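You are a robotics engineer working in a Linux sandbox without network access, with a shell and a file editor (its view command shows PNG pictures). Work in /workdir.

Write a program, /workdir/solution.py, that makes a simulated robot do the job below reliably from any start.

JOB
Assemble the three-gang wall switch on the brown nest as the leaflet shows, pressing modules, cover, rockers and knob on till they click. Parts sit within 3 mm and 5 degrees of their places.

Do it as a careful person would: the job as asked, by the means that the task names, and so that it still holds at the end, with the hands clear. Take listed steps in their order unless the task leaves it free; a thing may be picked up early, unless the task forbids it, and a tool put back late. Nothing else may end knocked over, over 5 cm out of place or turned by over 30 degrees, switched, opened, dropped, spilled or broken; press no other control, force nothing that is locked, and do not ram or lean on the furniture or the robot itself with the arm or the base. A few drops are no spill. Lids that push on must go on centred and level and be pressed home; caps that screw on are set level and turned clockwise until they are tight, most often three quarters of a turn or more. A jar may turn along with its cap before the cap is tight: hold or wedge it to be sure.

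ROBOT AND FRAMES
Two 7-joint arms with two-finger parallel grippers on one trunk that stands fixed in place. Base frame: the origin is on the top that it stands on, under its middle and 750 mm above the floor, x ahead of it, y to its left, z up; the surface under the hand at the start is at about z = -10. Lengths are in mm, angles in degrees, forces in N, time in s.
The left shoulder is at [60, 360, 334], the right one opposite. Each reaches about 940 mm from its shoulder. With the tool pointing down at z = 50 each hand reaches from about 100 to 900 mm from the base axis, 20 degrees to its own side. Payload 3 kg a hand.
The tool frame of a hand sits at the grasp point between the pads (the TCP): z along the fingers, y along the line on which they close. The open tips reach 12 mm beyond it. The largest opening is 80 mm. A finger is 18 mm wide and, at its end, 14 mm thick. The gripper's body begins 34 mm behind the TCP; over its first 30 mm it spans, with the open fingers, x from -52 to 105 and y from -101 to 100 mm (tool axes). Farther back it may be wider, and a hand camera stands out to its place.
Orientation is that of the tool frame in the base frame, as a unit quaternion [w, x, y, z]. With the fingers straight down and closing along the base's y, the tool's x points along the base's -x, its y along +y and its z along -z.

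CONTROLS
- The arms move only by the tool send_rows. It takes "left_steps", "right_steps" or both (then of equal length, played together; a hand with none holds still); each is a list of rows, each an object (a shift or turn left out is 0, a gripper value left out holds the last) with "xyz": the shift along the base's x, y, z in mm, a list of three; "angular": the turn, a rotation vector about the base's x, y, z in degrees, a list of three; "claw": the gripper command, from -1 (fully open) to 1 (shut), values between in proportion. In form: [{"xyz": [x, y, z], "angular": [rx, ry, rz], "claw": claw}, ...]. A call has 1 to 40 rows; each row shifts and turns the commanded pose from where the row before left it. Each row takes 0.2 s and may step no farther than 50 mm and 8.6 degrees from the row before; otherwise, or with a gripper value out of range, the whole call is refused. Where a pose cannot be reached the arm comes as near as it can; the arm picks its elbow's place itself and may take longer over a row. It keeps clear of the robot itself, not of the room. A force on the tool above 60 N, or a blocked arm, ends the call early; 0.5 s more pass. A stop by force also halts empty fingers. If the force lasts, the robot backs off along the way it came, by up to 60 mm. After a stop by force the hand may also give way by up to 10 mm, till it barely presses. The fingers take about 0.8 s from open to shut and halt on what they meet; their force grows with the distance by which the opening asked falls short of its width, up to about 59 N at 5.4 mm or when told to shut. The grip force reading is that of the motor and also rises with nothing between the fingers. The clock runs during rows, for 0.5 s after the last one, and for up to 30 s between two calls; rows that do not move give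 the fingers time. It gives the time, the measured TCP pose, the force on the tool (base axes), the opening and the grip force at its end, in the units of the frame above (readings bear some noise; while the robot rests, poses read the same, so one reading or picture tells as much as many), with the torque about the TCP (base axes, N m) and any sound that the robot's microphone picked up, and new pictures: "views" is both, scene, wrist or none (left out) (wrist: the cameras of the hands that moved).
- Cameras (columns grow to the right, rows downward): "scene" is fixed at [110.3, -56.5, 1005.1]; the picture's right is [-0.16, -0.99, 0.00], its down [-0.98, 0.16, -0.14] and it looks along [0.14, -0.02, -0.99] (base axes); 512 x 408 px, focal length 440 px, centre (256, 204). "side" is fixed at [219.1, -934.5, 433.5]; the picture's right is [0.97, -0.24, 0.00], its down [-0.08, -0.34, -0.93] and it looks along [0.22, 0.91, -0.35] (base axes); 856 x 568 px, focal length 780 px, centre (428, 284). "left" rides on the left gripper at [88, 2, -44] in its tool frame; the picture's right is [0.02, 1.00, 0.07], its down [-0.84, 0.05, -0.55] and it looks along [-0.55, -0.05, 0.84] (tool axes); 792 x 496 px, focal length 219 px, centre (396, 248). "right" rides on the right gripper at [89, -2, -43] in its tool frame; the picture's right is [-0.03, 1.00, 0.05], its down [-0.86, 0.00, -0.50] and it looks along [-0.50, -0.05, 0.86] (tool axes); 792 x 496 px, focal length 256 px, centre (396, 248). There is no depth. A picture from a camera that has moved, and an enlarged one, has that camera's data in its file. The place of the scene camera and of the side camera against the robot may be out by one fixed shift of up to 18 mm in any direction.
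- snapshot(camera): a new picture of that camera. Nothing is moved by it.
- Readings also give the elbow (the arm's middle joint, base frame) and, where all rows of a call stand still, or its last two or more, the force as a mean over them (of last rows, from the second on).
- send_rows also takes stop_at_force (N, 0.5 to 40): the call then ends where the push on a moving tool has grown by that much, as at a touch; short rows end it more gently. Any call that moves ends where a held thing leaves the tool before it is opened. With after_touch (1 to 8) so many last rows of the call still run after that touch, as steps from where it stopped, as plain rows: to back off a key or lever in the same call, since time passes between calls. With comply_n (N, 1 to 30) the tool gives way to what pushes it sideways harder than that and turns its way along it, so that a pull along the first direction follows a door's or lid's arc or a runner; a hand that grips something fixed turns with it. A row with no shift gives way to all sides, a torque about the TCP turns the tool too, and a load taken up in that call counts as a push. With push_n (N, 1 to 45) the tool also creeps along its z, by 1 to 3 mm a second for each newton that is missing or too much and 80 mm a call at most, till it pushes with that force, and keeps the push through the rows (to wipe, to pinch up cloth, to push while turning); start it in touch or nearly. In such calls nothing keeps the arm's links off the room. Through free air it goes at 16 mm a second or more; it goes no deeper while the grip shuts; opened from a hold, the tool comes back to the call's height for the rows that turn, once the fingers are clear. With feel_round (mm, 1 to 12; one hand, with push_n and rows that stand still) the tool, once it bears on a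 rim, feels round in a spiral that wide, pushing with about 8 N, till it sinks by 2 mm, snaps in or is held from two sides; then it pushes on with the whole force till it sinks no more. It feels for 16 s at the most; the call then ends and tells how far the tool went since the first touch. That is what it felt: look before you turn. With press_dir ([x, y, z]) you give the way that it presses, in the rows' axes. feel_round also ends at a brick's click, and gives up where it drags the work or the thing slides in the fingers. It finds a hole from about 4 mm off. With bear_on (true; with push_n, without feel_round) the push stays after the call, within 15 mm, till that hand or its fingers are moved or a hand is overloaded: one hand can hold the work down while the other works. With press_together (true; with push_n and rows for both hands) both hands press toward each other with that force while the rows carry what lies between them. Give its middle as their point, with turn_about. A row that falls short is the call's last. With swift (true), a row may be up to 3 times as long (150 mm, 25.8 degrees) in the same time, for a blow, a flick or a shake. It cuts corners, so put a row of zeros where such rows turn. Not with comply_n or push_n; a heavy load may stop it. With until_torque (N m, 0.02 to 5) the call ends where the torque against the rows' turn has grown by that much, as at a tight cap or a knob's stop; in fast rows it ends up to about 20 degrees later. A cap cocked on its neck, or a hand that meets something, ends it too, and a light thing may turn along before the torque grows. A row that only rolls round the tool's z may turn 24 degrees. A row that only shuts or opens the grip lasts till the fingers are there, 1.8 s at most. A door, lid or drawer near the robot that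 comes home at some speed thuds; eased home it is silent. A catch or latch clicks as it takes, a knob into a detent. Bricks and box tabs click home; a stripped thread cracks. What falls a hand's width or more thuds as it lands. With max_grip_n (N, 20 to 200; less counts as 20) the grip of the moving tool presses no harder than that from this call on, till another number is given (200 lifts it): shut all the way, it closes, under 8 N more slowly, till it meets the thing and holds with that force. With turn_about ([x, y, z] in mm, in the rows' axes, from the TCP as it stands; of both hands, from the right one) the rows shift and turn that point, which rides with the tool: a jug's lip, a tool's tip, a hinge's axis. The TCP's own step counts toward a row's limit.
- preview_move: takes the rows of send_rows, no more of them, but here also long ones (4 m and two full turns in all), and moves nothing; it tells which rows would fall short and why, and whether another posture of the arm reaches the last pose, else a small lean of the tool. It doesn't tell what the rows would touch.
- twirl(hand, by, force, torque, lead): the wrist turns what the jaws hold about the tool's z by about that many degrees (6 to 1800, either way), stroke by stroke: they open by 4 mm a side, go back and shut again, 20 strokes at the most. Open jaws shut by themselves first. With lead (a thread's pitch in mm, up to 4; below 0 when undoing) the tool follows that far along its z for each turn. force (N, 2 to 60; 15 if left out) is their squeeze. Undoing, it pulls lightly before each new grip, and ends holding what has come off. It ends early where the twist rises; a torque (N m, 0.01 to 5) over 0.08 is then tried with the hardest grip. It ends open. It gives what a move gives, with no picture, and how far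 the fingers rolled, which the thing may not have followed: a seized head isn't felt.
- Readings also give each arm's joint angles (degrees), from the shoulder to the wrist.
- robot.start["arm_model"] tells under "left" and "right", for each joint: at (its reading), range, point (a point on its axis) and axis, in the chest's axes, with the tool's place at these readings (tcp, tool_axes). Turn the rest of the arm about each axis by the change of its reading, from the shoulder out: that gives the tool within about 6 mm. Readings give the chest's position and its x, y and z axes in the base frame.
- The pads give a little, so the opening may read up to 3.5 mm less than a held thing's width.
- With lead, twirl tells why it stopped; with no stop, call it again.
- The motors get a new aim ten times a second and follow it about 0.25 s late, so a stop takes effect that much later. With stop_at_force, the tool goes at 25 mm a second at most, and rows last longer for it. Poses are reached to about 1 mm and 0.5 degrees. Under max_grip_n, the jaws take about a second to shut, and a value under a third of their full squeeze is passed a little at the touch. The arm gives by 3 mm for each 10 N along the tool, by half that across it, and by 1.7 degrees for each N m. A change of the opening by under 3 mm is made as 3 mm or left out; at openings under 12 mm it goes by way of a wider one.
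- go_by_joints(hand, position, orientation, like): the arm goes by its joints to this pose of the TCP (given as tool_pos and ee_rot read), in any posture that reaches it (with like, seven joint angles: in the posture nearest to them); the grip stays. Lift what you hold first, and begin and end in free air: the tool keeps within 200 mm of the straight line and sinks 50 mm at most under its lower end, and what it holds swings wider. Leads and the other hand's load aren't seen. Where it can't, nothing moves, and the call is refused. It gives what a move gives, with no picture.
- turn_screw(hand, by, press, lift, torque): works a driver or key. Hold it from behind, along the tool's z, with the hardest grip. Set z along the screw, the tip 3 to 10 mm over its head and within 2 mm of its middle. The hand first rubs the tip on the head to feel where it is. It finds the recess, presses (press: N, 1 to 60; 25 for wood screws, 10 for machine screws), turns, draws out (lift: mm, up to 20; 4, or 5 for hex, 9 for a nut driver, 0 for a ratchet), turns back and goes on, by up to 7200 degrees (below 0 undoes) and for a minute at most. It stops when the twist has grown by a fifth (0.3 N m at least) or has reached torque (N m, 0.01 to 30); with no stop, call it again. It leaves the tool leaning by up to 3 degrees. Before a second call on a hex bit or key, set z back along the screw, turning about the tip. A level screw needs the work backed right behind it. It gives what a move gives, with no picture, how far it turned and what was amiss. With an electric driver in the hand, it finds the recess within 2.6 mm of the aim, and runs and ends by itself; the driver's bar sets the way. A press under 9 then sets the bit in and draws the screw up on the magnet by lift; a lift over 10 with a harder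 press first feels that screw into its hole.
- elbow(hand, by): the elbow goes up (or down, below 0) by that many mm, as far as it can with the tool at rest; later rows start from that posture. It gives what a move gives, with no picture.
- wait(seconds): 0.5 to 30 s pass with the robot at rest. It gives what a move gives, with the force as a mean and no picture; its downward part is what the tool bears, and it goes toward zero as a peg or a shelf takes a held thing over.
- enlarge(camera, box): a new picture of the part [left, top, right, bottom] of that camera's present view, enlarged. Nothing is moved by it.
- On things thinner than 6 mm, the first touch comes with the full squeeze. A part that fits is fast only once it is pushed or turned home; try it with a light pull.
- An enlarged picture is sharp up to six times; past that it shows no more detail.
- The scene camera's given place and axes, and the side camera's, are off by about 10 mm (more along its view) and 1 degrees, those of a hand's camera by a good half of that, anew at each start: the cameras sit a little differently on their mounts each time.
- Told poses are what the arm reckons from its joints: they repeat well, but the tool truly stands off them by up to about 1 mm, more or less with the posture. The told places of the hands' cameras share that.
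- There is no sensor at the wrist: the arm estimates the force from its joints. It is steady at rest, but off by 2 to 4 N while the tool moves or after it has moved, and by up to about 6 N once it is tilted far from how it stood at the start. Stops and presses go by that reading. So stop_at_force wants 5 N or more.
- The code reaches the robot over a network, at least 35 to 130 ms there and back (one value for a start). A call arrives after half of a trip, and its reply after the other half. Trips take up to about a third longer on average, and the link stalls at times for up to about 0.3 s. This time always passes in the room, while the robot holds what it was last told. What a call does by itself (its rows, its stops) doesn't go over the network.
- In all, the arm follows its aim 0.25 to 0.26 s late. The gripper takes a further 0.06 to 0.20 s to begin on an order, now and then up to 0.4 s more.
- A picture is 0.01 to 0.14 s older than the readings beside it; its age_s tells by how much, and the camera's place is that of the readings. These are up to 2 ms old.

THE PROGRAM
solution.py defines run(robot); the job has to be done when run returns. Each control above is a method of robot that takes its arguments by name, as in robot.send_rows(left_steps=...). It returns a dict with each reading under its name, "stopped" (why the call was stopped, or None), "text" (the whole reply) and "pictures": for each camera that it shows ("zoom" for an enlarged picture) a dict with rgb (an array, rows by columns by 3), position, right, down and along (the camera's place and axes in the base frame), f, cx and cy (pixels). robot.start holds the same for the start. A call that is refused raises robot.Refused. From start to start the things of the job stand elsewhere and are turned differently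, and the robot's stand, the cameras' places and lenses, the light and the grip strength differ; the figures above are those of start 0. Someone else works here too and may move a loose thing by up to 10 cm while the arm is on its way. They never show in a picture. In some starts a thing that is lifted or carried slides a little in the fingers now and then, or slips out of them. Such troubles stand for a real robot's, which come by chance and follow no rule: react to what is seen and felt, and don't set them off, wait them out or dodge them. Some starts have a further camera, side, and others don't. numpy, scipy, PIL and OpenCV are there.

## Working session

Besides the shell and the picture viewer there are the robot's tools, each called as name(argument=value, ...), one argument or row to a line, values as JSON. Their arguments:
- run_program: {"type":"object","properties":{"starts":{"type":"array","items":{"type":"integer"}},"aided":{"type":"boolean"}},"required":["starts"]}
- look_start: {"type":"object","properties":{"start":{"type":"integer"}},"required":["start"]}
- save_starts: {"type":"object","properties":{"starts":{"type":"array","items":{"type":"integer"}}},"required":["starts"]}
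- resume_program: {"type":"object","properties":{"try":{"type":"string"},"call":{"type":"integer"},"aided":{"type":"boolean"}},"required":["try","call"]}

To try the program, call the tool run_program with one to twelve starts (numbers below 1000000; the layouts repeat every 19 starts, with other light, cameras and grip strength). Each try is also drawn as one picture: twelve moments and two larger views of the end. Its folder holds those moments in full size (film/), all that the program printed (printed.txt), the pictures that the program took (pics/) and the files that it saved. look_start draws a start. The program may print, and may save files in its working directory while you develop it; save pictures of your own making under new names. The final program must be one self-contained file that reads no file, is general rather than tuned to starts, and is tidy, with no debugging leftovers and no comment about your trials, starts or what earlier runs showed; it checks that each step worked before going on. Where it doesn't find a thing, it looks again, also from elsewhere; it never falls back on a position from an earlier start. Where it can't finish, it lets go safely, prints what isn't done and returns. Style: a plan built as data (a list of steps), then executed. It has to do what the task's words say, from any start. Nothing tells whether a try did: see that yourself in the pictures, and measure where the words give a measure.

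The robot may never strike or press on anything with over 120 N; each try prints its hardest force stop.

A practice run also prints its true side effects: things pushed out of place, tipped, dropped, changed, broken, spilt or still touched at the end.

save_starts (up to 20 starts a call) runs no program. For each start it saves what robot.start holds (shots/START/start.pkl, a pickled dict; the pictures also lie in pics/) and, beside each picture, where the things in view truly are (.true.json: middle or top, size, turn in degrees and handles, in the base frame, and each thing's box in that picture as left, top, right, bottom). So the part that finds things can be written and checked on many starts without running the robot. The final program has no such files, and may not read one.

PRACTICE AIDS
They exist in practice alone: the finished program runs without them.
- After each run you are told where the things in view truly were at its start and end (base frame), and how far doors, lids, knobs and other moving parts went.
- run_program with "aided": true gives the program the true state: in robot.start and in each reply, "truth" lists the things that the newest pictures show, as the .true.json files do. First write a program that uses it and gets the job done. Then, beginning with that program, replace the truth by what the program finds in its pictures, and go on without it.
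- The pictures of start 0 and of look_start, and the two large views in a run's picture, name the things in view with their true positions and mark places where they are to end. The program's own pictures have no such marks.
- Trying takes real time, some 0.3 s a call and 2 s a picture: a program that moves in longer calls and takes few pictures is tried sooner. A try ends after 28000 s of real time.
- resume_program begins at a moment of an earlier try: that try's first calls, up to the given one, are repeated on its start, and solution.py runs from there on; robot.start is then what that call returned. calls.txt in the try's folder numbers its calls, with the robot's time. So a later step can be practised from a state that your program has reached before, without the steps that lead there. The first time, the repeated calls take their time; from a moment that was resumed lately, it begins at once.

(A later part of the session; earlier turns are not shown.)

```bash
cd /workdir && cat src/c_fit.py src/d_colour.py src/e_chain.py
```

```text
# ----------------------------------------------------------------------------------------------
# Fitting shapes to pictures
# ----------------------------------------------------------------------------------------------


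class View:
    """A picture with its camera's pose (x right, y down, z ahead), the shapes that screen parts of it,
    its colour cast and the tint that the mat has in it."""

    def __init__(self, rgb, pose, focal, centre, screens=(), cast=0.0, mat=None):
        self.rgb, self.pose, self.focal, self.cast, self.mat = rgb, pose, focal, cast, mat
        self.centre, self.screens = np.array(centre, float), list(screens)
        self.size = np.array(rgb.shape[1::-1])
        self.slopes = {}

    def project(self, points):
        seen = apply(inv(self.pose), points)
        return self.centre + self.focal * seen[..., :2] / np.maximum(seen[..., 2:], 1e-3)

    def rays(self, pixels):
        flat = (np.asarray(pixels, float) - self.centre) / self.focal
        return np.concatenate([flat, np.ones_like(flat[..., :1])], -1) @ self.pose[:3, :3].T

    def on_level(self, pixels, z):
        rays = self.rays(pixels)
        return self.pose[:3, 3] + rays * (z - self.pose[2, 3]) / np.minimum(rays[..., 2:], -1e-3)

    def pixels_per_mm(self, point):
        return self.focal / max(apply(inv(self.pose), point)[2], 1.0)

    def contains(self, pixels, margin=0):
        return np.all((pixels >= margin) & (pixels <= self.size - 1 - margin), -1)

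    def hidden(self, points, screens):
        covered = np.zeros(len(points), bool)
        for shape, pose in screens:
            origin = apply(inv(pose), self.pose[:3, 3])
            rays = apply(inv(pose), points) - origin
            near = norm(np.cross(rays, shape.middle - origin)) < shape.radius * norm(rays)
            if near.any():
                covered[near] |= shape.cast(origin, rays[near])[0] < 1 - 0.3 / norm(rays[near])
        return covered

    def shows(self, points):
        return self.contains(self.project(points)) & ~self.hidden(points, self.screens)

    @cached_property
    def smooth(self):
        return cv2.GaussianBlur(self.rgb.astype(np.float32), (0, 0), np.clip(self.focal / 800, 0.6, 1.5))

    def tones(self, pixels):
        """Red over green, blue over green and lightness, as logarithms, less the camera's cast."""
        columns, rows = np.moveaxis(np.clip(pixels + 0.5, 0, self.size - 1).astype(int), -1, 0)
        red, green, blue = np.moveaxis(np.log(self.smooth[rows, columns] + 4), -1, 0)
        return np.stack([red - green, blue - green, (red + green + blue) / 3], -1) - self.cast

    def slope(self, blur):
        """The colour steps along the picture's columns and rows, at this blur in pixels."""
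        if blur not in self.slopes:
            tone = np.log(cv2.GaussianBlur(self.rgb.astype(np.float32), (0, 0), 0.7) + 20)
            tone = cv2.GaussianBlur(tone, (0, 0), blur)
            gain = np.hypot(blur, 1.0) * 2.5 / 8
            self.slopes[blur] = [gain * cv2.Sobel(tone, cv2.CV_32F, *axis) for axis in ((1, 0), (0, 1))]
        return self.slopes[blur]


def sample(image, pixels):
    pixels = pixels.astype(np.float32)
    return cv2.remap(image, pixels[..., 0], pixels[..., 1], cv2.INTER_LINEAR)


class EdgeProbe:
    """The edges that one view shows across the visible edges of a shape at a supposed pose."""

    def __init__(self, view, shape, pose, reach, grain):
        self.view = view
        points, tangents, normals = shape.edge_samples
        facing = np.einsum("nij,nj->ni", normals, apply(inv(pose), view.pose[:3, 3]) - points) > 0
        rim = facing[:, 0] != facing[:, 1]
        bend = np.einsum("ni,ni->n", normals[:, 0], normals[:, 1])
        world = apply(pose, points)
        use = (rim | (bend < 0.9)) & view.contains(view.project(world), 4)
        use[use] = ~view.hidden(world[use], [(shape, pose)] + view.screens)
        self.index = np.flatnonzero(use)
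        self.points, self.weight = points[use], np.where(rim, 1.0, 0.5)[use]
        if not use.any():
            return
        self.pixels = view.project(world[use])
        along = view.project(apply(pose, self.points + 0.1 * tangents[use])) - self.pixels
        self.scale = view.pixels_per_mm(apply(pose, shape.middle))
        self.weight *= np.clip(norm(along) / (0.1 * self.scale), 0.05, 1)
        along /= norm(along)[:, None] + 1e-9
        self.across = along[:, ::-1] * [1, -1]
        blur = max(0.7, round(2 * grain * self.scale) / 2)
        pace = max(0.5, blur / 2)
        count = int(reach * self.scale / pace) + 3
        self.pace = pace / self.scale
        self.offsets = np.arange(-count, count + 1) * self.pace
        line = self.pixels[:, None] + self.scale * self.offsets[:, None] * self.across[:, None]
        taps = np.linspace(-0.4, 0.4, 5) * shape.spacing * self.scale
        dx, dy = (np.mean([sample(image, line + tap * along[:, None]) for tap in taps], 0)
                  for image in view.slope(blur))
        step, skew = (norm(dx * way[:, None, :1] + dy * way[:, None, 1:]) for way in (self.across, along))
        before, after = np.roll(step, 1, 1), np.roll(step, -1, 1)
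        peak = (step > before) & (step >= after)
        peak[:, [0, -1]] = False
        strength = step ** 2 / (step ** 2 + 0.12 ** 2) * np.clip(1 - 4 * (skew / (step + 1e-6)) ** 2, 0, 1)
        self.strength = np.where(peak, strength, 0)
        bow = np.minimum(before - 2 * step + after, -1e-6)
        self.places = self.offsets + self.pace * np.clip((before - after) / (2 * bow), -0.5, 0.5)

    def moves(self, pose):
        """How far each sample moves across its edge if the shape has this pose."""
        pixels = self.view.project(apply(pose, self.points))
        return np.einsum("ni,ni->n", pixels - self.pixels, self.across) / self.scale

    def support(self, width):
        """For each sample and offset, how near and how clear the next edge is."""
        taps = np.arange(-int(3 * width / self.pace), int(3 * width / self.pace) + 1) * self.pace
        return np.exp(ndimage.grey_dilation(np.log(self.strength + 1e-3), mode="nearest",
                                            structure=-0.5 * (taps[None] / width) ** 2))

    def nearest(self, moves, width):
        """The likeliest edge for each sample: its offset and its support."""
        support = self.strength * np.exp(-0.5 * ((self.places - moves[:, None]) / width) ** 2)
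        best = (np.arange(len(moves)), support.argmax(1))
        return self.places[best], support[best]


def align(sights, spread, reach):
    """Finds the small correction that best lays shapes' edges onto the edges in pictures.

    sights: (view, shape, function from the correction to the shape's pose) for each shape seen.
    spread: how large each entry of the correction may be; reach: how far edges may be off, in mm.
    Returns the correction and the share of the edges that the pictures bear out.
    """
    spread = np.array(spread, float)
    free = np.flatnonzero(spread)
    value, quality = np.zeros(len(spread)), 0.0
    random = np.random.default_rng(0)
    for stage, span in enumerate((reach, max(reach / 3, 1.0), 1.0)):
        probes, slopes = [], []
        for view, shape, pose_at in sights:
            probe = EdgeProbe(view, shape, pose_at(value), span, min(span / 8, 0.1 + span / 25))
            if len(probe.points):
                probes.append(probe)
                slopes.append(np.stack([100 * probe.moves(pose_at(value + 0.01 * spread * unit))
                                        for unit in np.eye(len(spread))[free]], 1))
        if not probes:
            return value, 0.0
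        slope, weight = np.vstack(slopes), np.concatenate([probe.weight for probe in probes])
        fine = max(0.2, 0.8 / max(probe.scale for probe in probes))
        change = np.zeros(len(free))
        if stage == 0:
            tries = np.vstack([change, random.uniform(-1, 1, (4000, len(free)))])
            for width, scatter in ((span / 5, 0.25), (span / 7, 0.15), (span / 10, 0.08), (span / 14, 0)):
                score = np.zeros(len(tries))
                for probe, part in zip(probes, slopes):
                    support = probe.support(max(width, fine)) * probe.weight[:, None]
                    support[:, [0, -1]] = 0
                    cell = ((part @ tries.T - probe.offsets[0]) / probe.pace + 0.5).astype(int)
                    score += np.take_along_axis(support, cell.clip(0, support.shape[1] - 1), 1).sum(0)
                best = tries[np.argsort(-score)[:30]]
                change = best[0]
                tries = np.vstack([best, np.repeat(best, 50, 0) + random.normal(0, scatter, (1500, len(free)))])
        for width in np.geomspace(max(span / 8, 1.5 * fine), max(span / 16, fine), 6):
            found = [probe.nearest(part @ change, width) for probe, part in zip(probes, slopes)]
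            places, support = (np.concatenate(column) for column in zip(*found))
            trust = slope.T * (weight * support / (4 * width ** 2))
            change = np.linalg.solve(trust @ slope + np.eye(len(free)),
                                     trust @ places - value[free] / spread[free])
            quality = weight @ support / weight.sum()
        value[free] += change * spread[free]
    return value, quality


def fit_pose(views, shape, pose, spread, reach):
    """The pose near the given one at which the views show the shape, and how well they do."""
    value, quality = align([(view, shape, lambda by: nudge(pose, by)) for view in views], spread, reach)
    return nudge(pose, value), quality


# ----------------------------------------------------------------------------------------------
# Finding things by their colours
# ----------------------------------------------------------------------------------------------

# The palest and the deepest tint of each colour, and its range of lightness against the mat's.
COLOURS = {
    "teal": ((-0.9, -0.06), (-1.8, -0.15), (-0.4, 1.2)),
    "black": ((0.06, -0.05), (-0.06, 0.08), (-2.5, -0.25)),
    "grey": ((0.06, -0.05), (-0.08, 0.1), (-0.6, 0.6)),
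    "steel": ((0.08, -0.08), (-0.08, 0.08), (-0.3, 1.3)),
    "white": ((0.08, -0.1), (-0.08, 0.06), (0.0, 2.5)),
    "orange": ((0.5, -0.45), (0.8, -1.4), (-0.8, 1.2)),
    "amber": ((0.3, -0.4), (0.45, -1.6), (-1.3, 1.5)),
    "red": ((0.4, 0.0), (1.8, 0.0), (-1.2, 1.2)),
    "blue": ((-0.25, 0.35), (-0.75, 0.65), (-1.2, 1.0)),
    "tan": ((0.12, -0.2), (0.26, -0.65), (-0.8, 1.3)),
    "brown": ((0.28, -0.1), (0.6, -0.36), (-1.6, 0.4)),
}


def likeness(view, pixels):
    """For each colour and the mat, how well the pixels pass for it, from 0 to 1."""
    colours = {**COLOURS, "mat": (0.5 * view.mat, 1.5 * view.mat, (-1.6, 0.8))}
    tones, misfits = view.tones(pixels), []
    for pale, deep, (darkest, lightest) in colours.values():
        way, tint = np.subtract(deep, pale), tones[..., :2] - pale
        along = np.clip(tint @ way / (way @ way), 0, 1)[..., None] * way
        light = tones[..., 2] - np.clip(tones[..., 2], darkest, lightest)
        misfits.append((norm(tint - along) / (0.06 + 0.12 * norm(along + pale))) ** 2 + (light / 0.2) ** 2)
    least = np.min(misfits, 0)
    return dict(zip(colours, np.exp((least - misfits) / 2 - (least / 12) ** 2).astype(np.float32)))


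def render(view, shape, pose, pixels):
    """The index of the shape's solid that each pixel shows, or -1."""
    back = inv(pose)
    origin, rays = apply(back, view.pose[:3, 3]), view.rays(pixels) @ back[:3, :3].T
    near = norm(np.cross(rays, shape.middle - origin)) < shape.radius * norm(rays)
    solids = np.full(near.shape, -1)
    if near.any():
        depth, solid = shape.cast(origin, rays[near])
        solids[near] = np.where(np.isfinite(depth), solid, -1)
    return solids


def unscreened(view, pixels):
    clear = view.contains(pixels)
    for shape, pose in view.screens:
        clear &= render(view, shape, pose, pixels) < 0
    return clear


def match_colours(view, shape, poses, slack):
    """Slides poses that lie at one place, by up to slack, to where the view has the shape's colours.

    Returns for each pose how well its colours match there, from 0 to 1, and the pose as slid.
    """
    middle = apply(poses[0], shape.middle)
    cell = shape.radius / 19
    steps = int(slack / cell)
    offsets = np.arange(-23 - steps, 24 + steps) * cell * view.pixels_per_mm(middle)
    offsets *= norm(view.rays(view.project(middle)))
    pixels = view.project(middle) + lattice(offsets, offsets)
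    clear = unscreened(view, pixels).astype(np.float32)
    seen = {colour: match * clear for colour, match in likeness(view, pixels).items()}
    colours = np.array([solid.colour for solid in shape.solids] + [""])
    own = np.max([seen[colour] for colour in colours[:-1]], 0)

    def total(image, mask):
        return cv2.matchTemplate(image, mask.astype(np.float32), cv2.TM_CCORR)

    matches = []
    for pose in poses:
        drawn = colours[render(view, shape, pose, pixels[steps:steps + 47, steps:steps + 47])]
        inside = drawn != ""
        halo = cv2.dilate(inside.astype(np.uint8), disc(2)) > inside
        hits = sum(total(seen[colour], drawn == colour) for colour in set(colours[:-1]))
        score = hits / (np.maximum(total(clear, inside), inside.sum() / 4 + 1) + total(own, halo))
        column, row = np.unravel_index(score.argmax(), score.shape)
        centre = apply(pose, shape.middle)
        slid = view.on_level(view.project(centre) + offsets[[23 + column, 23 + row]], centre[2])
        matches.append((float(score.max()), shift(*(slid - centre)) @ pose if steps else pose))
    return matches


def agreement(view, shape, pose):
    return match_colours(view, shape, [pose], 0)[0][0]


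def patches(match, others, radius):
    """The cells of a map, best first, around which a patch of about this radius stands alone."""
    contrast = cv2.GaussianBlur(match, (0, 0), 0.5 * radius) - cv2.GaussianBlur(others, (0, 0), 1.1 * radius)
    cells = np.argwhere((contrast == cv2.dilate(contrast, disc(radius))) & (contrast > 0.06))
    return sorted(map(tuple, cells), key=lambda cell: -contrast[cell])


# ----------------------------------------------------------------------------------------------
# The arms' joints
# ----------------------------------------------------------------------------------------------


class Chain:
    """The kinematics of one arm. All methods work on many postures (rows of seven angles) at once."""

    def __init__(self, model, chest):
        self.at = np.array(model["at"])
        self.low, self.high = np.array(model["range"]).T
        self.points, self.axes = apply(chest, model["point"]), np.array(model["axis"]) @ chest[:3, :3].T
        self.axes /= norm(self.axes)[:, None]
        self.tool = chest @ frame(model["tcp"], model["tool_axes"])
        self.skews = np.cross(np.eye(3), self.axes[:, None])
        self.seeds = np.array([[swing, 10, 0, 140, 0, 30, roll] for swing in range(-120, 121, 20)
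                               for roll in np.linspace(self.low[6] + 20, self.high[6] - 20, 9)])
        self.seed_tools = self.state(self.seeds)[0]

    def state(self, postures):
        """The tool's pose, and a point on each joint's axis with that axis."""
        angles = np.radians(postures - self.at)[..., None, None]
        links = np.zeros((len(postures), 7, 4, 4)) + np.eye(4)
        links[..., :3, :3] += np.sin(angles) * self.skews + (1 - np.cos(angles)) * (self.skews @ self.skews)
        links[..., :3, 3] = self.points - (links[..., :3, :3] @ self.points[..., None])[..., 0]
        for joint in range(1, 7):
            links[:, joint] = links[:, joint - 1] @ links[:, joint]
        points, axes = ((links[..., :3, :3] @ each[..., None])[..., 0] for each in (self.points, self.axes))
        return links[:, 6] @ self.tool, points + links[..., :3, 3], axes

    def margin(self, postures):
        """How far the postures stay from the nearest joint limit."""
        return np.minimum(postures - self.low, self.high - postures).min(-1)

    def approach(self, postures, goals, rounds):
        """The nearby postures that put the tool at the goals, and how far they miss them."""
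        for left in range(rounds, -1, -1):
            tools, points, axes = self.state(postures)
            twist = Rotation.from_matrix(goals[..., :3, :3] @ tools[:, :3, :3].transpose(0, 2, 1)).as_rotvec()
            error = np.hstack([goals[..., :3, 3] - tools[:, :3, 3], 200 * twist])
            if not left:
                return postures, norm(error)
            rates = np.concatenate([np.cross(axes, tools[:, None, :3, 3] - points), 200 * axes], 2)
            room = np.minimum(postures - self.low, self.high - postures)
            used = rates * np.clip(room / 6, 0.02, 1)[..., None]
            push = np.linalg.solve(rates.transpose(0, 2, 1) @ used + 16 * np.eye(6), error[..., None])
            change = np.degrees(used @ push)[..., 0]
            change /= np.maximum(1, np.abs(change).max(1, keepdims=True) / 30)
            postures = np.clip(postures + change, self.low, self.high)

    def solve(self, goals):
        """Postures with the elbow up that put the tool at the goals, and how far they miss them."""
        unlike = (((goals[:, None, :3] - self.seed_tools[:, :3]) * [0, 1, 0, 0.01]) ** 2).sum((2, 3))
        return self.approach(self.seeds[unlike.argmin(1)], goals, 12)

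    def underside(self, postures):
        """Points around the lower half of the elbow, the forearm and the wrist."""
        _, points, axes = self.state(postures)
        elbow, wrist = points[:, 3], points[:, 4]
        centres = [*np.linspace(elbow, wrist, 6), wrist + 60 * axes[:, 5], wrist - 60 * axes[:, 5]]
        ball = np.array(circle(120, 0, steps=8) + circle(85, -42, steps=8) + [[0, 0, -60]])
        return (np.stack(centres, 1)[:, :, None] + ball).reshape(len(postures), -1, 3)
```

```bash
cd /workdir && cat src/f_hand.py src/g_bench.py src/h_plan.py
```

```text
# ----------------------------------------------------------------------------------------------
# The hands and their cameras
# ----------------------------------------------------------------------------------------------

TIP, PAD_MIDDLE = 11.94, 3.25


class Trouble(Exception):
    """Something did not go as planned."""


class Link:
    """The robot's controls, its latest readings and the number of clicks that it has heard."""

    def __init__(self, robot):
        self.robot, self.readings, self.clicks = robot, dict(robot.start), 0

    def call(self, control, **arguments):
        try:
            reply = getattr(self.robot, control)(**arguments)
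        except self.robot.Refused as refusal:
            raise Trouble(f"{control} was refused: {refusal}") from refusal
        self.readings.update(reply)
        self.clicks += any(sound in str(reply.get("heard")) for sound in ("snap", "click"))
        return reply


def camera_pose(picture):
    return frame(picture["position"], [picture[axis] for axis in ("right", "down", "along")])


def finger_poses(opening):
    return [turn(z=yaw) @ shift(y=opening / 2) for yaw in (0, 180)]


def finger_points(opening):
    points = np.vstack([FINGER.points, FINGER.edge_samples[0][::7], KNUCKLE.points])
    return np.vstack([apply(pose, points) for pose in finger_poses(opening)])


def row(a, b):
    return {"xyz": (b[:3, 3] - a[:3, 3]).tolist(), "angular": turn_between(a, b).tolist()}


def apart(a, b):
    """How far two poses lie apart, a degree counting as a millimetre."""
    return max(norm(a[:3, 3] - b[:3, 3]), norm(turn_between(a, b)))


class Hand:
    def __init__(self, link, side):
        self.link, self.side = link, side
        start = link.readings
        self.chain = Chain(start["arm_model"][side], frame(start["chest position"], start["chest axes"]))
        self.shoulder = self.chain.points[0]
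        outward = np.sign(self.shoulder[1])
        self.parking = pointing(self.shoulder + [190, 260 * outward, 46], 45 * outward)
        self.lens = start["pictures"][side]
        self.told_mount = self.mount = inv(self.pose) @ camera_pose(self.lens)
        self.casts, self.mat = {side: 0.0, "zoom": 0.0}, None

    def reading(self, name):
        return np.array(self.link.readings[f"{self.side}_{name}"])

    @property
    def pose(self):
        return frame(self.reading("tool_pos"), Rotation.from_quat(np.roll(self.reading("ee_rot"), -1)).as_matrix().T)

    @property
    def opening(self):
        return float(self.reading("width"))

    def send(self, rows, **options):
        """Plays the rows and tells why they were stopped, if they were."""
        for first in range(0, len(rows), 40):
            reply = self.link.call("send_rows", **{f"{self.side}_steps": rows[first:first + 40]}, **options)
            if reply["stopped"]:
                return reply["stopped"]
        return None

    def rows(self, poses, pace):
        rows = []
        for a, b in itertools.pairwise([self.pose, *poses]):
            count = int(max(norm(b[:3, 3] - a[:3, 3]) / pace, norm(turn_between(a, b)) / 8.4)) + 1
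            rows += [row(a, blend(a, b, 1 / count))] * count
        return rows

    def move(self, *poses, pace=35, within=2.0):
        """Goes through the poses in free air and comes to rest at the last one."""
        stopped = self.send(self.rows(poses, pace) + [{}])
        for _ in range(3):
            if stopped or apart(self.pose, poses[-1]) <= within:
                break
            stopped = self.send(self.rows(poses[-1:], pace))
        if stopped:
            raise Trouble(stopped)
        if apart(self.pose, poses[-1]) > within + 2:
            raise Trouble(f"the {self.side} hand fell short of its aim")

    def feel_toward(self, pose, pace, force):
        """Goes toward a pose till the push has grown by that force; tells whether it touched."""
        return self.send(self.rows([pose], pace), stop_at_force=force) is not None

    def rise(self, height):
        self.send(self.rows([shift(z=height) @ self.pose], 20))

    def can_follow(self, poses):
        kept = [poses[index] for index in np.unique(np.linspace(0, len(poses) - 1, 40).round().astype(int))]
        rows = [row(a, b) for a, b in itertools.pairwise([self.pose, *kept])]
        try:
            return "every row is in reach" in self.link.call("preview_move", **{f"{self.side}_steps": rows})["text"]
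        except Trouble:
            return False

    def set_opening(self, opening):
        if abs(opening - self.opening) > 1:
            self.send([{"claw": float(np.clip(1 - opening / 40, -1, 1))}, {}], max_grip_n=30)

    def view(self, picture, tool, cast=0.0):
        screens = [(shape, tool @ pose) for pose in finger_poses(self.opening) for shape in (FINGER, KNUCKLE)]
        return View(picture["rgb"], tool @ self.mount, picture["f"], (picture["cx"] - 0.5, picture["cy"] - 0.5),
                    screens + [(PALM, tool)], cast, self.mat)

    def look(self, points=None, margin=0.0):
        """A new view from the hand's camera, enlarged to these points and a margin if they are given."""
        if points is None:
            name, reply = self.side, self.link.call("snapshot", camera=self.side)
        else:
            whole = self.view(self.lens, self.pose)
            pixels = whole.project(np.vstack([points + margin * way for way in (*np.eye(3), *-np.eye(3))]))
            pixels = np.clip(pixels, 0, whole.size)
            half = whole.size / 2 * np.clip((np.ptp(pixels, axis=0) / whole.size).max(), 1 / 6, 1)
            centre = np.clip((pixels.min(0) + pixels.max(0)) / 2, half, whole.size - half)
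            corners = np.concatenate([centre - half, centre + half]).round().astype(int).tolist()
            name, reply = "zoom", self.link.call("enlarge", camera=self.side, box=corners)
        picture = reply["pictures"][name]
        return self.view(picture, camera_pose(picture) @ inv(self.told_mount), self.casts[name])

    def calibrate(self):
        """Finds how the camera truly sits, and its colour cast, from the fingers seen against the mat."""
        sights = []
        for opening, groups in ((80, (slice(0, 1), slice(1, 2))), (30, (slice(0, 2),))):
            self.set_opening(opening)
            fingers = finger_poses(self.opening)
            for group in groups:
                view = self.look(np.vstack([apply(self.pose @ pose, FINGER.points) for pose in fingers[group]]), 14)
                view.pose, view.screens = np.eye(4), []
                sights += [(view, FINGER, lambda by, pose=pose: inv(nudge(self.told_mount, by)) @ pose)
                           for pose in fingers]
        correction, quality = align(sights, (14, 14, 14, 1.2, 1.2, 1.2, 0), 14)
        if quality < 0.45:
            return False
        self.mount = nudge(self.told_mount, correction)
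        whole, part = self.look(), sights[-1][0]
        part.pose = whole.pose
        pixels = lattice(*(np.arange(0.0, length, 3) for length in whole.size)).reshape(-1, 2)
        white = np.any([render(whole, FINGER, self.pose @ pose, pixels) > 0 for pose in fingers], 0)
        whole.cast = np.median(whole.tones(pixels[white]), 0)
        tones = whole.tones(pixels)
        mat = np.median(tones[(tones[:, 0] < -0.15) & (tones[:, 0] + tones[:, 1] < -0.25)], 0)
        whole.cast[2] += mat[2]
        same_pixels = whole.project(part.pose[:3, 3] + part.rays(pixels))
        self.casts = {self.side: whole.cast, "zoom": np.median(part.tones(pixels) - whole.tones(same_pixels), 0)}
        self.mat = mat[:2]
        return True


# ----------------------------------------------------------------------------------------------
# What is known of the bench
# ----------------------------------------------------------------------------------------------

CELL, COARSE = 2, 4
MAP_CORNER = np.array([-240, -1040])
MAP_PLACES = MAP_CORNER + CELL * lattice(np.arange(600) + 0.5, np.arange(1040) + 0.5)
COARSE_PLACES = MAP_PLACES[COARSE // 2::COARSE, COARSE // 2::COARSE]


def map_cells(points):
    cells = ((points[..., :2] - MAP_CORNER) / CELL).astype(int)
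    return tuple(cells[..., axis].clip(0, MAP_PLACES.shape[axis] - 1) for axis in (0, 1))


def raise_map(heights, shape, pose):
    window = tuple(slice(cells.min(), cells.max() + 1) for cells in map_cells(apply(pose, shape.points)))
    tops = shape.heights(pose, MAP_PLACES[window].reshape(-1, 2))
    heights[window] = np.maximum(heights[window], tops.reshape(heights[window].shape))


class Relief:
    """How high things reach over each spot of the bench."""

    def __init__(self, heights):
        self.maps = {0: heights}

    def headroom(self, points, margin):
        """How far the lowest of each set of points stays over all that stands within a margin of it."""
        if margin not in self.maps:
            self.maps[margin] = cv2.dilate(self.maps[0], disc(margin / CELL))
        return (points[..., 2] - self.maps[margin][map_cells(points)]).min(-1)


class Bench:
    def __init__(self, hands):
        self.things = make_things()
        self.nest = self.things["nest"]
        self.stand, self.leaflet = Thing("stand", stand_shape()), Thing("leaflet", leaflet_shape())
        self.table, self.size = -10.0, 0.98
        self.robot_parts = [(POST, np.eye(4))] + [(ARM_BASE, shift(*hand.shoulder[:2])) for hand in hands]
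        self.bare = np.zeros(COARSE_PLACES.shape[:2], bool)
        self.ground = np.full(MAP_PLACES.shape[:2], 280, np.float32)

    def fixtures(self):
        return self.robot_parts + ([] if self.leaflet.pose is None else [(EASEL, self.leaflet.pose)])

    def small_things(self, but=None):
        return [(thing.shape, thing.pose) for thing in (*self.things.values(), self.stand)
                if thing.pose is not None and thing is not but]

    def note_bare_mat(self, view):
        pixels = view.project(np.insert(COARSE_PLACES, 2, self.table, -1))
        bare = (likeness(view, pixels)["mat"] > 0.6) & unscreened(view, pixels)
        self.bare |= ndimage.binary_opening(bare, np.ones((3, 3)))

    def map_ground(self):
        """Maps what stays put. Whatever hides the mat and is not known counts as a stack of boxes."""
        ground = np.full(MAP_PLACES.shape[:2], self.table, np.float32)
        for shape, pose in self.fixtures():
            raise_map(ground, shape, pose)
        self.ground = ground
        known = self.relief().maps[0][::COARSE, ::COARSE] > self.table + 1
        clutter = ndimage.binary_opening(~self.bare & ~ndimage.binary_dilation(known, disc(3)), disc(2))
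        clutter = ndimage.binary_dilation(clutter, disc(2)) & ~self.bare & ~known
        ground[clutter.repeat(COARSE, 0).repeat(COARSE, 1)] = self.table + 135

    def relief(self, but=None):
        heights = self.ground.copy()
        for shape, pose in self.small_things(but):
            raise_map(heights, shape, pose)
        return Relief(heights)

    def free_spots(self, part, count):
        """Some places on the bare mat, between the part and the nest, where it can be set down."""
        rise = self.relief(part).maps[0][::COARSE, ::COARSE] - self.table
        room, wide_room = (ndimage.distance_transform_edt(rise < limit) * CELL * COARSE for limit in (1, 60))
        cost = (0.2 * norm(COARSE_PLACES - part.last_place[:2]) + 0.3 * norm(COARSE_PLACES - self.nest.middle[:2])
                + 0.2 * norm(COARSE_PLACES - [360, 0]) + 2 * np.maximum(160 - wide_room, 0))
        cost[room < part.shape.radius + 32] = np.inf
        spots = []
        while len(spots) < count and np.isfinite(cost.min()):
            spots.append(COARSE_PLACES[np.unravel_index(cost.argmin(), cost.shape)])
            cost[norm(COARSE_PLACES - spots[-1]) < 130] = np.inf
        return spots


# ----------------------------------------------------------------------------------------------
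# Ways through free air
# ----------------------------------------------------------------------------------------------


def strain(hand, tools, relief):
    """How awkward each tool pose is for the arm: 0 if it is easy, infinite if it cannot be taken."""
    costs = np.full(len(tools), np.inf)
    free = relief.headroom(apply_each(tools, HAND_POINTS), 6) > 4
    if free.any():
        postures, misses = hand.chain.solve(tools[free])
        fits = (misses < 0.5) & (relief.headroom(hand.chain.underside(postures), 6) > 0)
        costs[free] = np.where(fits, 4 * np.clip(1 - hand.chain.margin(postures) / 18, 0, 1) ** 2, np.inf)
    return costs + 0.7 * (relief.headroom(apply_each(tools, HAND_POINTS), 20) < 4)


def sweep(a, b, spin, stops):
    """Poses from a to b through stops, each a position and the share of the turn that is made by then."""
    lean = turn_between(a, turn(z=-spin) @ b)
    stops = [[*a[:3, 3], 0], *stops, [*b[:3, 3], 1]]
    steps = [stops[0]]
    for begin, end in itertools.pairwise(np.array(stops)):
        count = int(max(norm(end[:3] - begin[:3]) / 28, (end[3] - begin[3]) * np.hypot(spin, norm(lean)) / 8)) + 1
        steps += list(np.linspace(begin, end, count + 1)[1:])
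    steps = np.array(steps)
    poses = np.tile(a, (len(steps), 1, 1))
    turns = [Rotation.from_rotvec(steps[:, 3:] * way, degrees=True).as_matrix() for way in ([0, 0, spin], lean)]
    poses[:, :3, :3] = turns[0] @ turns[1] @ a[:3, :3]
    poses[:, :3, 3] = steps[:, :3]
    return poses


def lifted(poses, relief, tips, margin):
    """The same way, raised just enough to clear the relief, with upright legs at both ends."""
    room = np.minimum(relief.headroom(apply_each(poses, HAND_POINTS), margin) - 14,
                      relief.headroom(apply_each(poses, tips), margin) - 12)
    need = ndimage.maximum_filter1d(poses[:, 2, 3] - room, 3)
    need = np.maximum(need, poses[:, 2, 3])
    raised = poses.copy()
    raised[:, 2, 3] = np.minimum(np.maximum.accumulate(need), np.maximum.accumulate(need[::-1])[::-1])
    legs = [np.linspace(a, b, int(np.ceil(abs(a[2, 3] - b[2, 3]) / 30)) + 1)[1:]
            for a, b in ((poses[0], raised[0]), (raised[-1], poses[-1]))]
    return np.concatenate([legs[0], raised, raised[-1:], legs[1]])


def routes(hand, posture, a, b, relief, tips, then=()):
    """The ways, best first, on which the hand gets from a to b and can go on to the poses in `then`.

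    tips: points on the fingers and on what they hold. Yields each way with the posture at the very end.
    """
    spin = (heading(b[:3, 1]) - heading(a[:3, 1]) + 180) % 360 - 180
    choices = [[]]
    for share in (0.1, 0.5, 0.9):
        between = blend(a, b, share)[:3, 3]
        via = [*apply(shift(*hand.shoulder) @ turn(z=heading(between - hand.shoulder)), [380, 0, 0])[:2], between[2]]
        choices += [[[*via, share]], [[*via, 0], [*via, 1]]]
    for margin, some in itertools.product((20, 6), (choices[:1], choices[1:])):
        ways = [lifted(sweep(a, b, way_round, stops), relief, tips, margin)
                for way_round in (spin, spin - np.copysign(360, spin)) for stops in some]
        goals = [[*way, *then] for way in ways]
        postures, worst, tightest = np.tile(posture, (len(ways), 1)), 0, 15
        for step in range(max(map(len, goals))):
            postures, misses = hand.chain.approach(postures, np.array([way[:step + 1][-1] for way in goals]), 3)
            worst = np.maximum(worst, np.maximum(misses, -relief.headroom(hand.chain.underside(postures), 0)))
            tightest = np.minimum(tightest, hand.chain.margin(postures))
        for index in np.argsort([len(way) for way in ways] - 2 * tightest):
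            if worst[index] < 2:
                yield ways[index], postures[index]


class Arms:
    """Both hands, of which one works while the other is parked."""

    def __init__(self, link):
        self.left, self.right = self.hands = [Hand(link, side) for side in ("left", "right")]
        self.bench = Bench(self.hands)
        self.active = self.right

    def way_to(self, hand, pose, then=(), load=()):
        """A way for the hand that the robot confirms, or None. Parks the other hand if there may be one."""
        tips = np.vstack([finger_points(hand.opening), *load])
        ways = routes(hand, hand.reading("joint angles"), hand.pose, pose, self.bench.relief(), tips, then)
        for way, _ in itertools.islice(ways, 4):
            self.activate(hand)
            if hand.can_follow([*way, *then]):
                return way
        return None

    def activate(self, hand):
        if hand is not self.active:
            self.park()
            self.active = hand

    def park(self):
        way = self.way_to(self.active, self.active.parking)
        if way is None:
            raise Trouble(f"the {self.active.side} hand finds no way out")
        self.active.move(*way, within=5)

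    def go_to_any(self, poses, costs=0.0, above=0.0):
        """Takes the handiest hand to so far above the best of these poses and returns that pose's index."""
        relief = self.bench.relief()
        table = np.array([strain(hand, np.array(poses), relief) + costs + 1.5 * (hand is not self.active)
                          + [apart(hand.pose, pose) / 400 for pose in poses] for hand in self.hands])
        for side, index in zip(*np.unravel_index(np.argsort(table, None)[:8], table.shape)):
            hand, pose = self.hands[side], poses[index]
            way = self.way_to(hand, shift(z=above) @ pose, [pose]) if np.isfinite(table[side, index]) else None
            if way is not None:
                hand.move(*way)
                return index
        raise Trouble("neither hand can get there")


# ----------------------------------------------------------------------------------------------
# Choosing grips and moves
# ----------------------------------------------------------------------------------------------

PLAY, LOOK_HEIGHT = 3.2, 38
TILTS = (-27, -24, -21, -12, 0, 12, 24, 36, 48)


@dataclass(eq=False)
class Grip:
    hold: np.ndarray    # the tool's pose in the part's frame
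    width: float
    cost: float


@dataclass(eq=False)
class Move:
    hand: Hand
    grip: Grip
    take: np.ndarray    # the tool's pose where it grips
    goal: np.ndarray    # the part's pose where it is put
    cost: float
    to_seat: bool = False


def grips(part, pose, relief):
    """The grips in which the fingers get around a part that lies at this pose."""
    found = []
    for pinch in part.pinches:
        point, axis = apply(pose, pinch.point), rigid(pose)[:3, :3] @ pinch.axis
        if abs(axis[2]) > 0.45:
            continue
        width = pinch.width * size_of(pose)
        fingers = np.vstack([finger_points(width), finger_points(width + 2 * PLAY)])
        down = axis[2] * axis - [0, 0, 1]
        for across, tilt in itertools.product((axis, -axis), TILTS):
            lean = turn(y=tilt) @ shift(z=-PAD_MIDDLE)
            tool = frame(point, [np.cross(across, down), across, down]) @ lean
            depth = apply(lean, FINGER.points)[:, 2].max()
            bite = min(pinch.bite, depth, depth + relief.headroom(apply(tool, fingers), 2) - 1.2)
            tool = shift(z=depth - bite) @ tool
            own = apply(inv(tool) @ pose, part.shape.edge_samples[0][::2])
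            beside = np.column_stack([own[:, 0], np.abs(own[:, 1]) - width / 2 - PLAY, own[:, 2]])
            if bite > 0.8 and all(solid.distance(points).min() > 0 for shape, points in
                                  ((FINGER, beside), (KNUCKLE, beside), (PALM, own)) for solid in shape.solids):
                cost = pinch.cost + abs(tilt) / 30 + 2 * (1 - bite / min(pinch.bite, depth))
                found.append(Grip(inv(rigid(pose)) @ tool, width, cost))
    return found


def release_gaps(tools, width, relief):
    """How far over these poses the fingers must stay to open freely."""
    fingers = np.vstack([finger_points(width + 2), finger_points(width + 2 * PLAY)])
    return np.maximum(0.7 - relief.headroom(apply_each(tools, fingers), 0), 0)


def moves(hands, part, pose, goals, drop, relief):
    """The moves, best first, that take a part from a pose to one of the goals and let it fall no more than drop."""
    options = grips(part, pose, relief)
    if not options or not len(goals):
        return []
    found = []
    takes = rigid(pose) @ np.array([grip.hold for grip in options])
    for hand in hands:
        pairs = []
        for grip, take, cost in zip(options, takes, strain(hand, takes, relief)):
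            tools = goals @ grip.hold
            fair = np.flatnonzero((tools[:, 2, 2] < -0.3) & (np.abs(tools[:, 2, 1]) < 0.1) & np.isfinite(cost))
            pairs += [(Move(hand, grip, take, goals[index], cost + grip.cost + gap / 5), shift(z=gap) @ tools[index])
                      for index, gap in zip(fair, release_gaps(tools[fair], grip.width, relief)) if gap <= drop]
        if pairs:
            for (move, _), cost in zip(pairs, strain(hand, np.array([tool for _, tool in pairs]), relief)):
                move.cost += cost
                found += [move] if np.isfinite(cost) else []
    return sorted(found, key=lambda move: move.cost)


def hover_height(part, goal, size, relief):
    """How far over its goal a part clears all that stands around that."""
    return max(-relief.headroom(apply(goal @ grow(size), part.shape.edge_samples[0]), 6), 0) + 13


def load_points(part, hold, size):
    return apply(inv(hold) @ grow(size), np.vstack([part.shape.points, part.shape.edge_samples[0][::6]]))


class Planner:
    """Finds the next move for a part: straight to its seat, or else to where it can be gripped better."""

    def __init__(self, arms):
        self.arms, self.bench = arms, arms.bench

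    def candidates(self, part, seat, relief):
        hands, seats = self.arms.hands, np.array(part.alike(seat))

        def handiest(options):
            return sorted(options, key=lambda move: move.cost + 0.5 * (move.hand is not self.arms.active)
                          + min(apart(move.hand.pose, shift(z=LOOK_HEIGHT) @ move.take) / 50, 0.5)
                          + apart(move.take, move.goal @ move.grip.hold) / 300
                          + norm(turn_between(move.take, move.goal @ move.grip.hold)) / 300)

        direct = [replace(move, to_seat=True)
                  for move in handiest(moves(hands, part, part.pose, seats, part.drop, relief))[:10]]
        yield from (move for move in direct if move.cost < 6)
        attitudes = {tuple(attitude[2, :3].round(2)): attitude for x, y in part.rests for lean in (0, -9, 9)
                     for attitude in part.alike(turn(y=lean) @ turn(x=x, y=y))[::part.folds // 2]}
        places = np.array([rigid(part.shape.resting(turn(z=yaw) @ attitude @ grow(self.bench.size), spot, self.bench.table))
                           for spot in self.bench.free_spots(part, 3) for yaw in range(0, 360, 45)
                           for attitude in attitudes.values() if attitude[2, 2] > rigid(part.pose)[2, 2] - 0.3])
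        detours = [replace(move, cost=move.cost + norm(turn_between(move.goal, rigid(self.settled(part, move.goal)))) / 8
                           - 2 * move.goal[2, 2]) for move in moves(hands, part, part.pose, places, 3, relief)]
        distinct = {}
        for move in handiest(detours):
            distinct.setdefault((move.hand, move.goal.tobytes()), move)
        detours = list(distinct.values())[:24]
        yield from (move for move in detours
                    if moves(hands, part, self.settled(part, move.goal), seats, part.drop, relief))
        yield from (move for move in direct if move.cost >= 6)
        yield from detours

    def settled(self, part, pose):
        """The pose that a part takes when it is let go on the table at this one."""
        ups = np.array([attitude[2, :3] for x, y in part.rests for attitude in part.alike(turn(x=x, y=y))])
        up = pose[:3, :3] @ ups[np.argmax(ups @ pose[2, :3])]
        tip_over = turn(*Rotation.align_vectors([0, 0, 1], up)[0].as_rotvec(degrees=True))
        pose = pose @ grow(self.bench.size)
        return part.shape.resting(tip_over @ pose, apply(pose, part.shape.middle), self.bench.table)

    def next_move(self, part, seat):
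        """The move, and the way to the place over the part from which it begins."""
        around, others = self.bench.relief(), self.bench.relief(part)
        approaches = {}
        for move in self.candidates(part, seat, others):
            hand, grip = move.hand, move.grip
            if (hand, grip) not in approaches:
                approaches[hand, grip] = list(itertools.islice(routes(
                    hand, hand.reading("joint angles"), hand.pose, shift(z=LOOK_HEIGHT) @ move.take, around,
                    finger_points(hand.opening), [move.take]), 1))
            put = move.goal @ grip.hold
            hover = shift(z=hover_height(part, move.goal, self.bench.size, others)) @ put
            tips = np.vstack([finger_points(grip.width), load_points(part, grip.hold, self.bench.size)])
            for approach, posture in approaches[hand, grip]:
                for carry, _ in itertools.islice(routes(hand, posture, move.take, hover, others, tips, [put]), 2):
                    self.arms.activate(hand)
                    if hand.can_follow([*approach, move.take, *carry, put]):
                        return move, approach
        raise Trouble(f"no hand can take the {part.name} from where it lies")
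```

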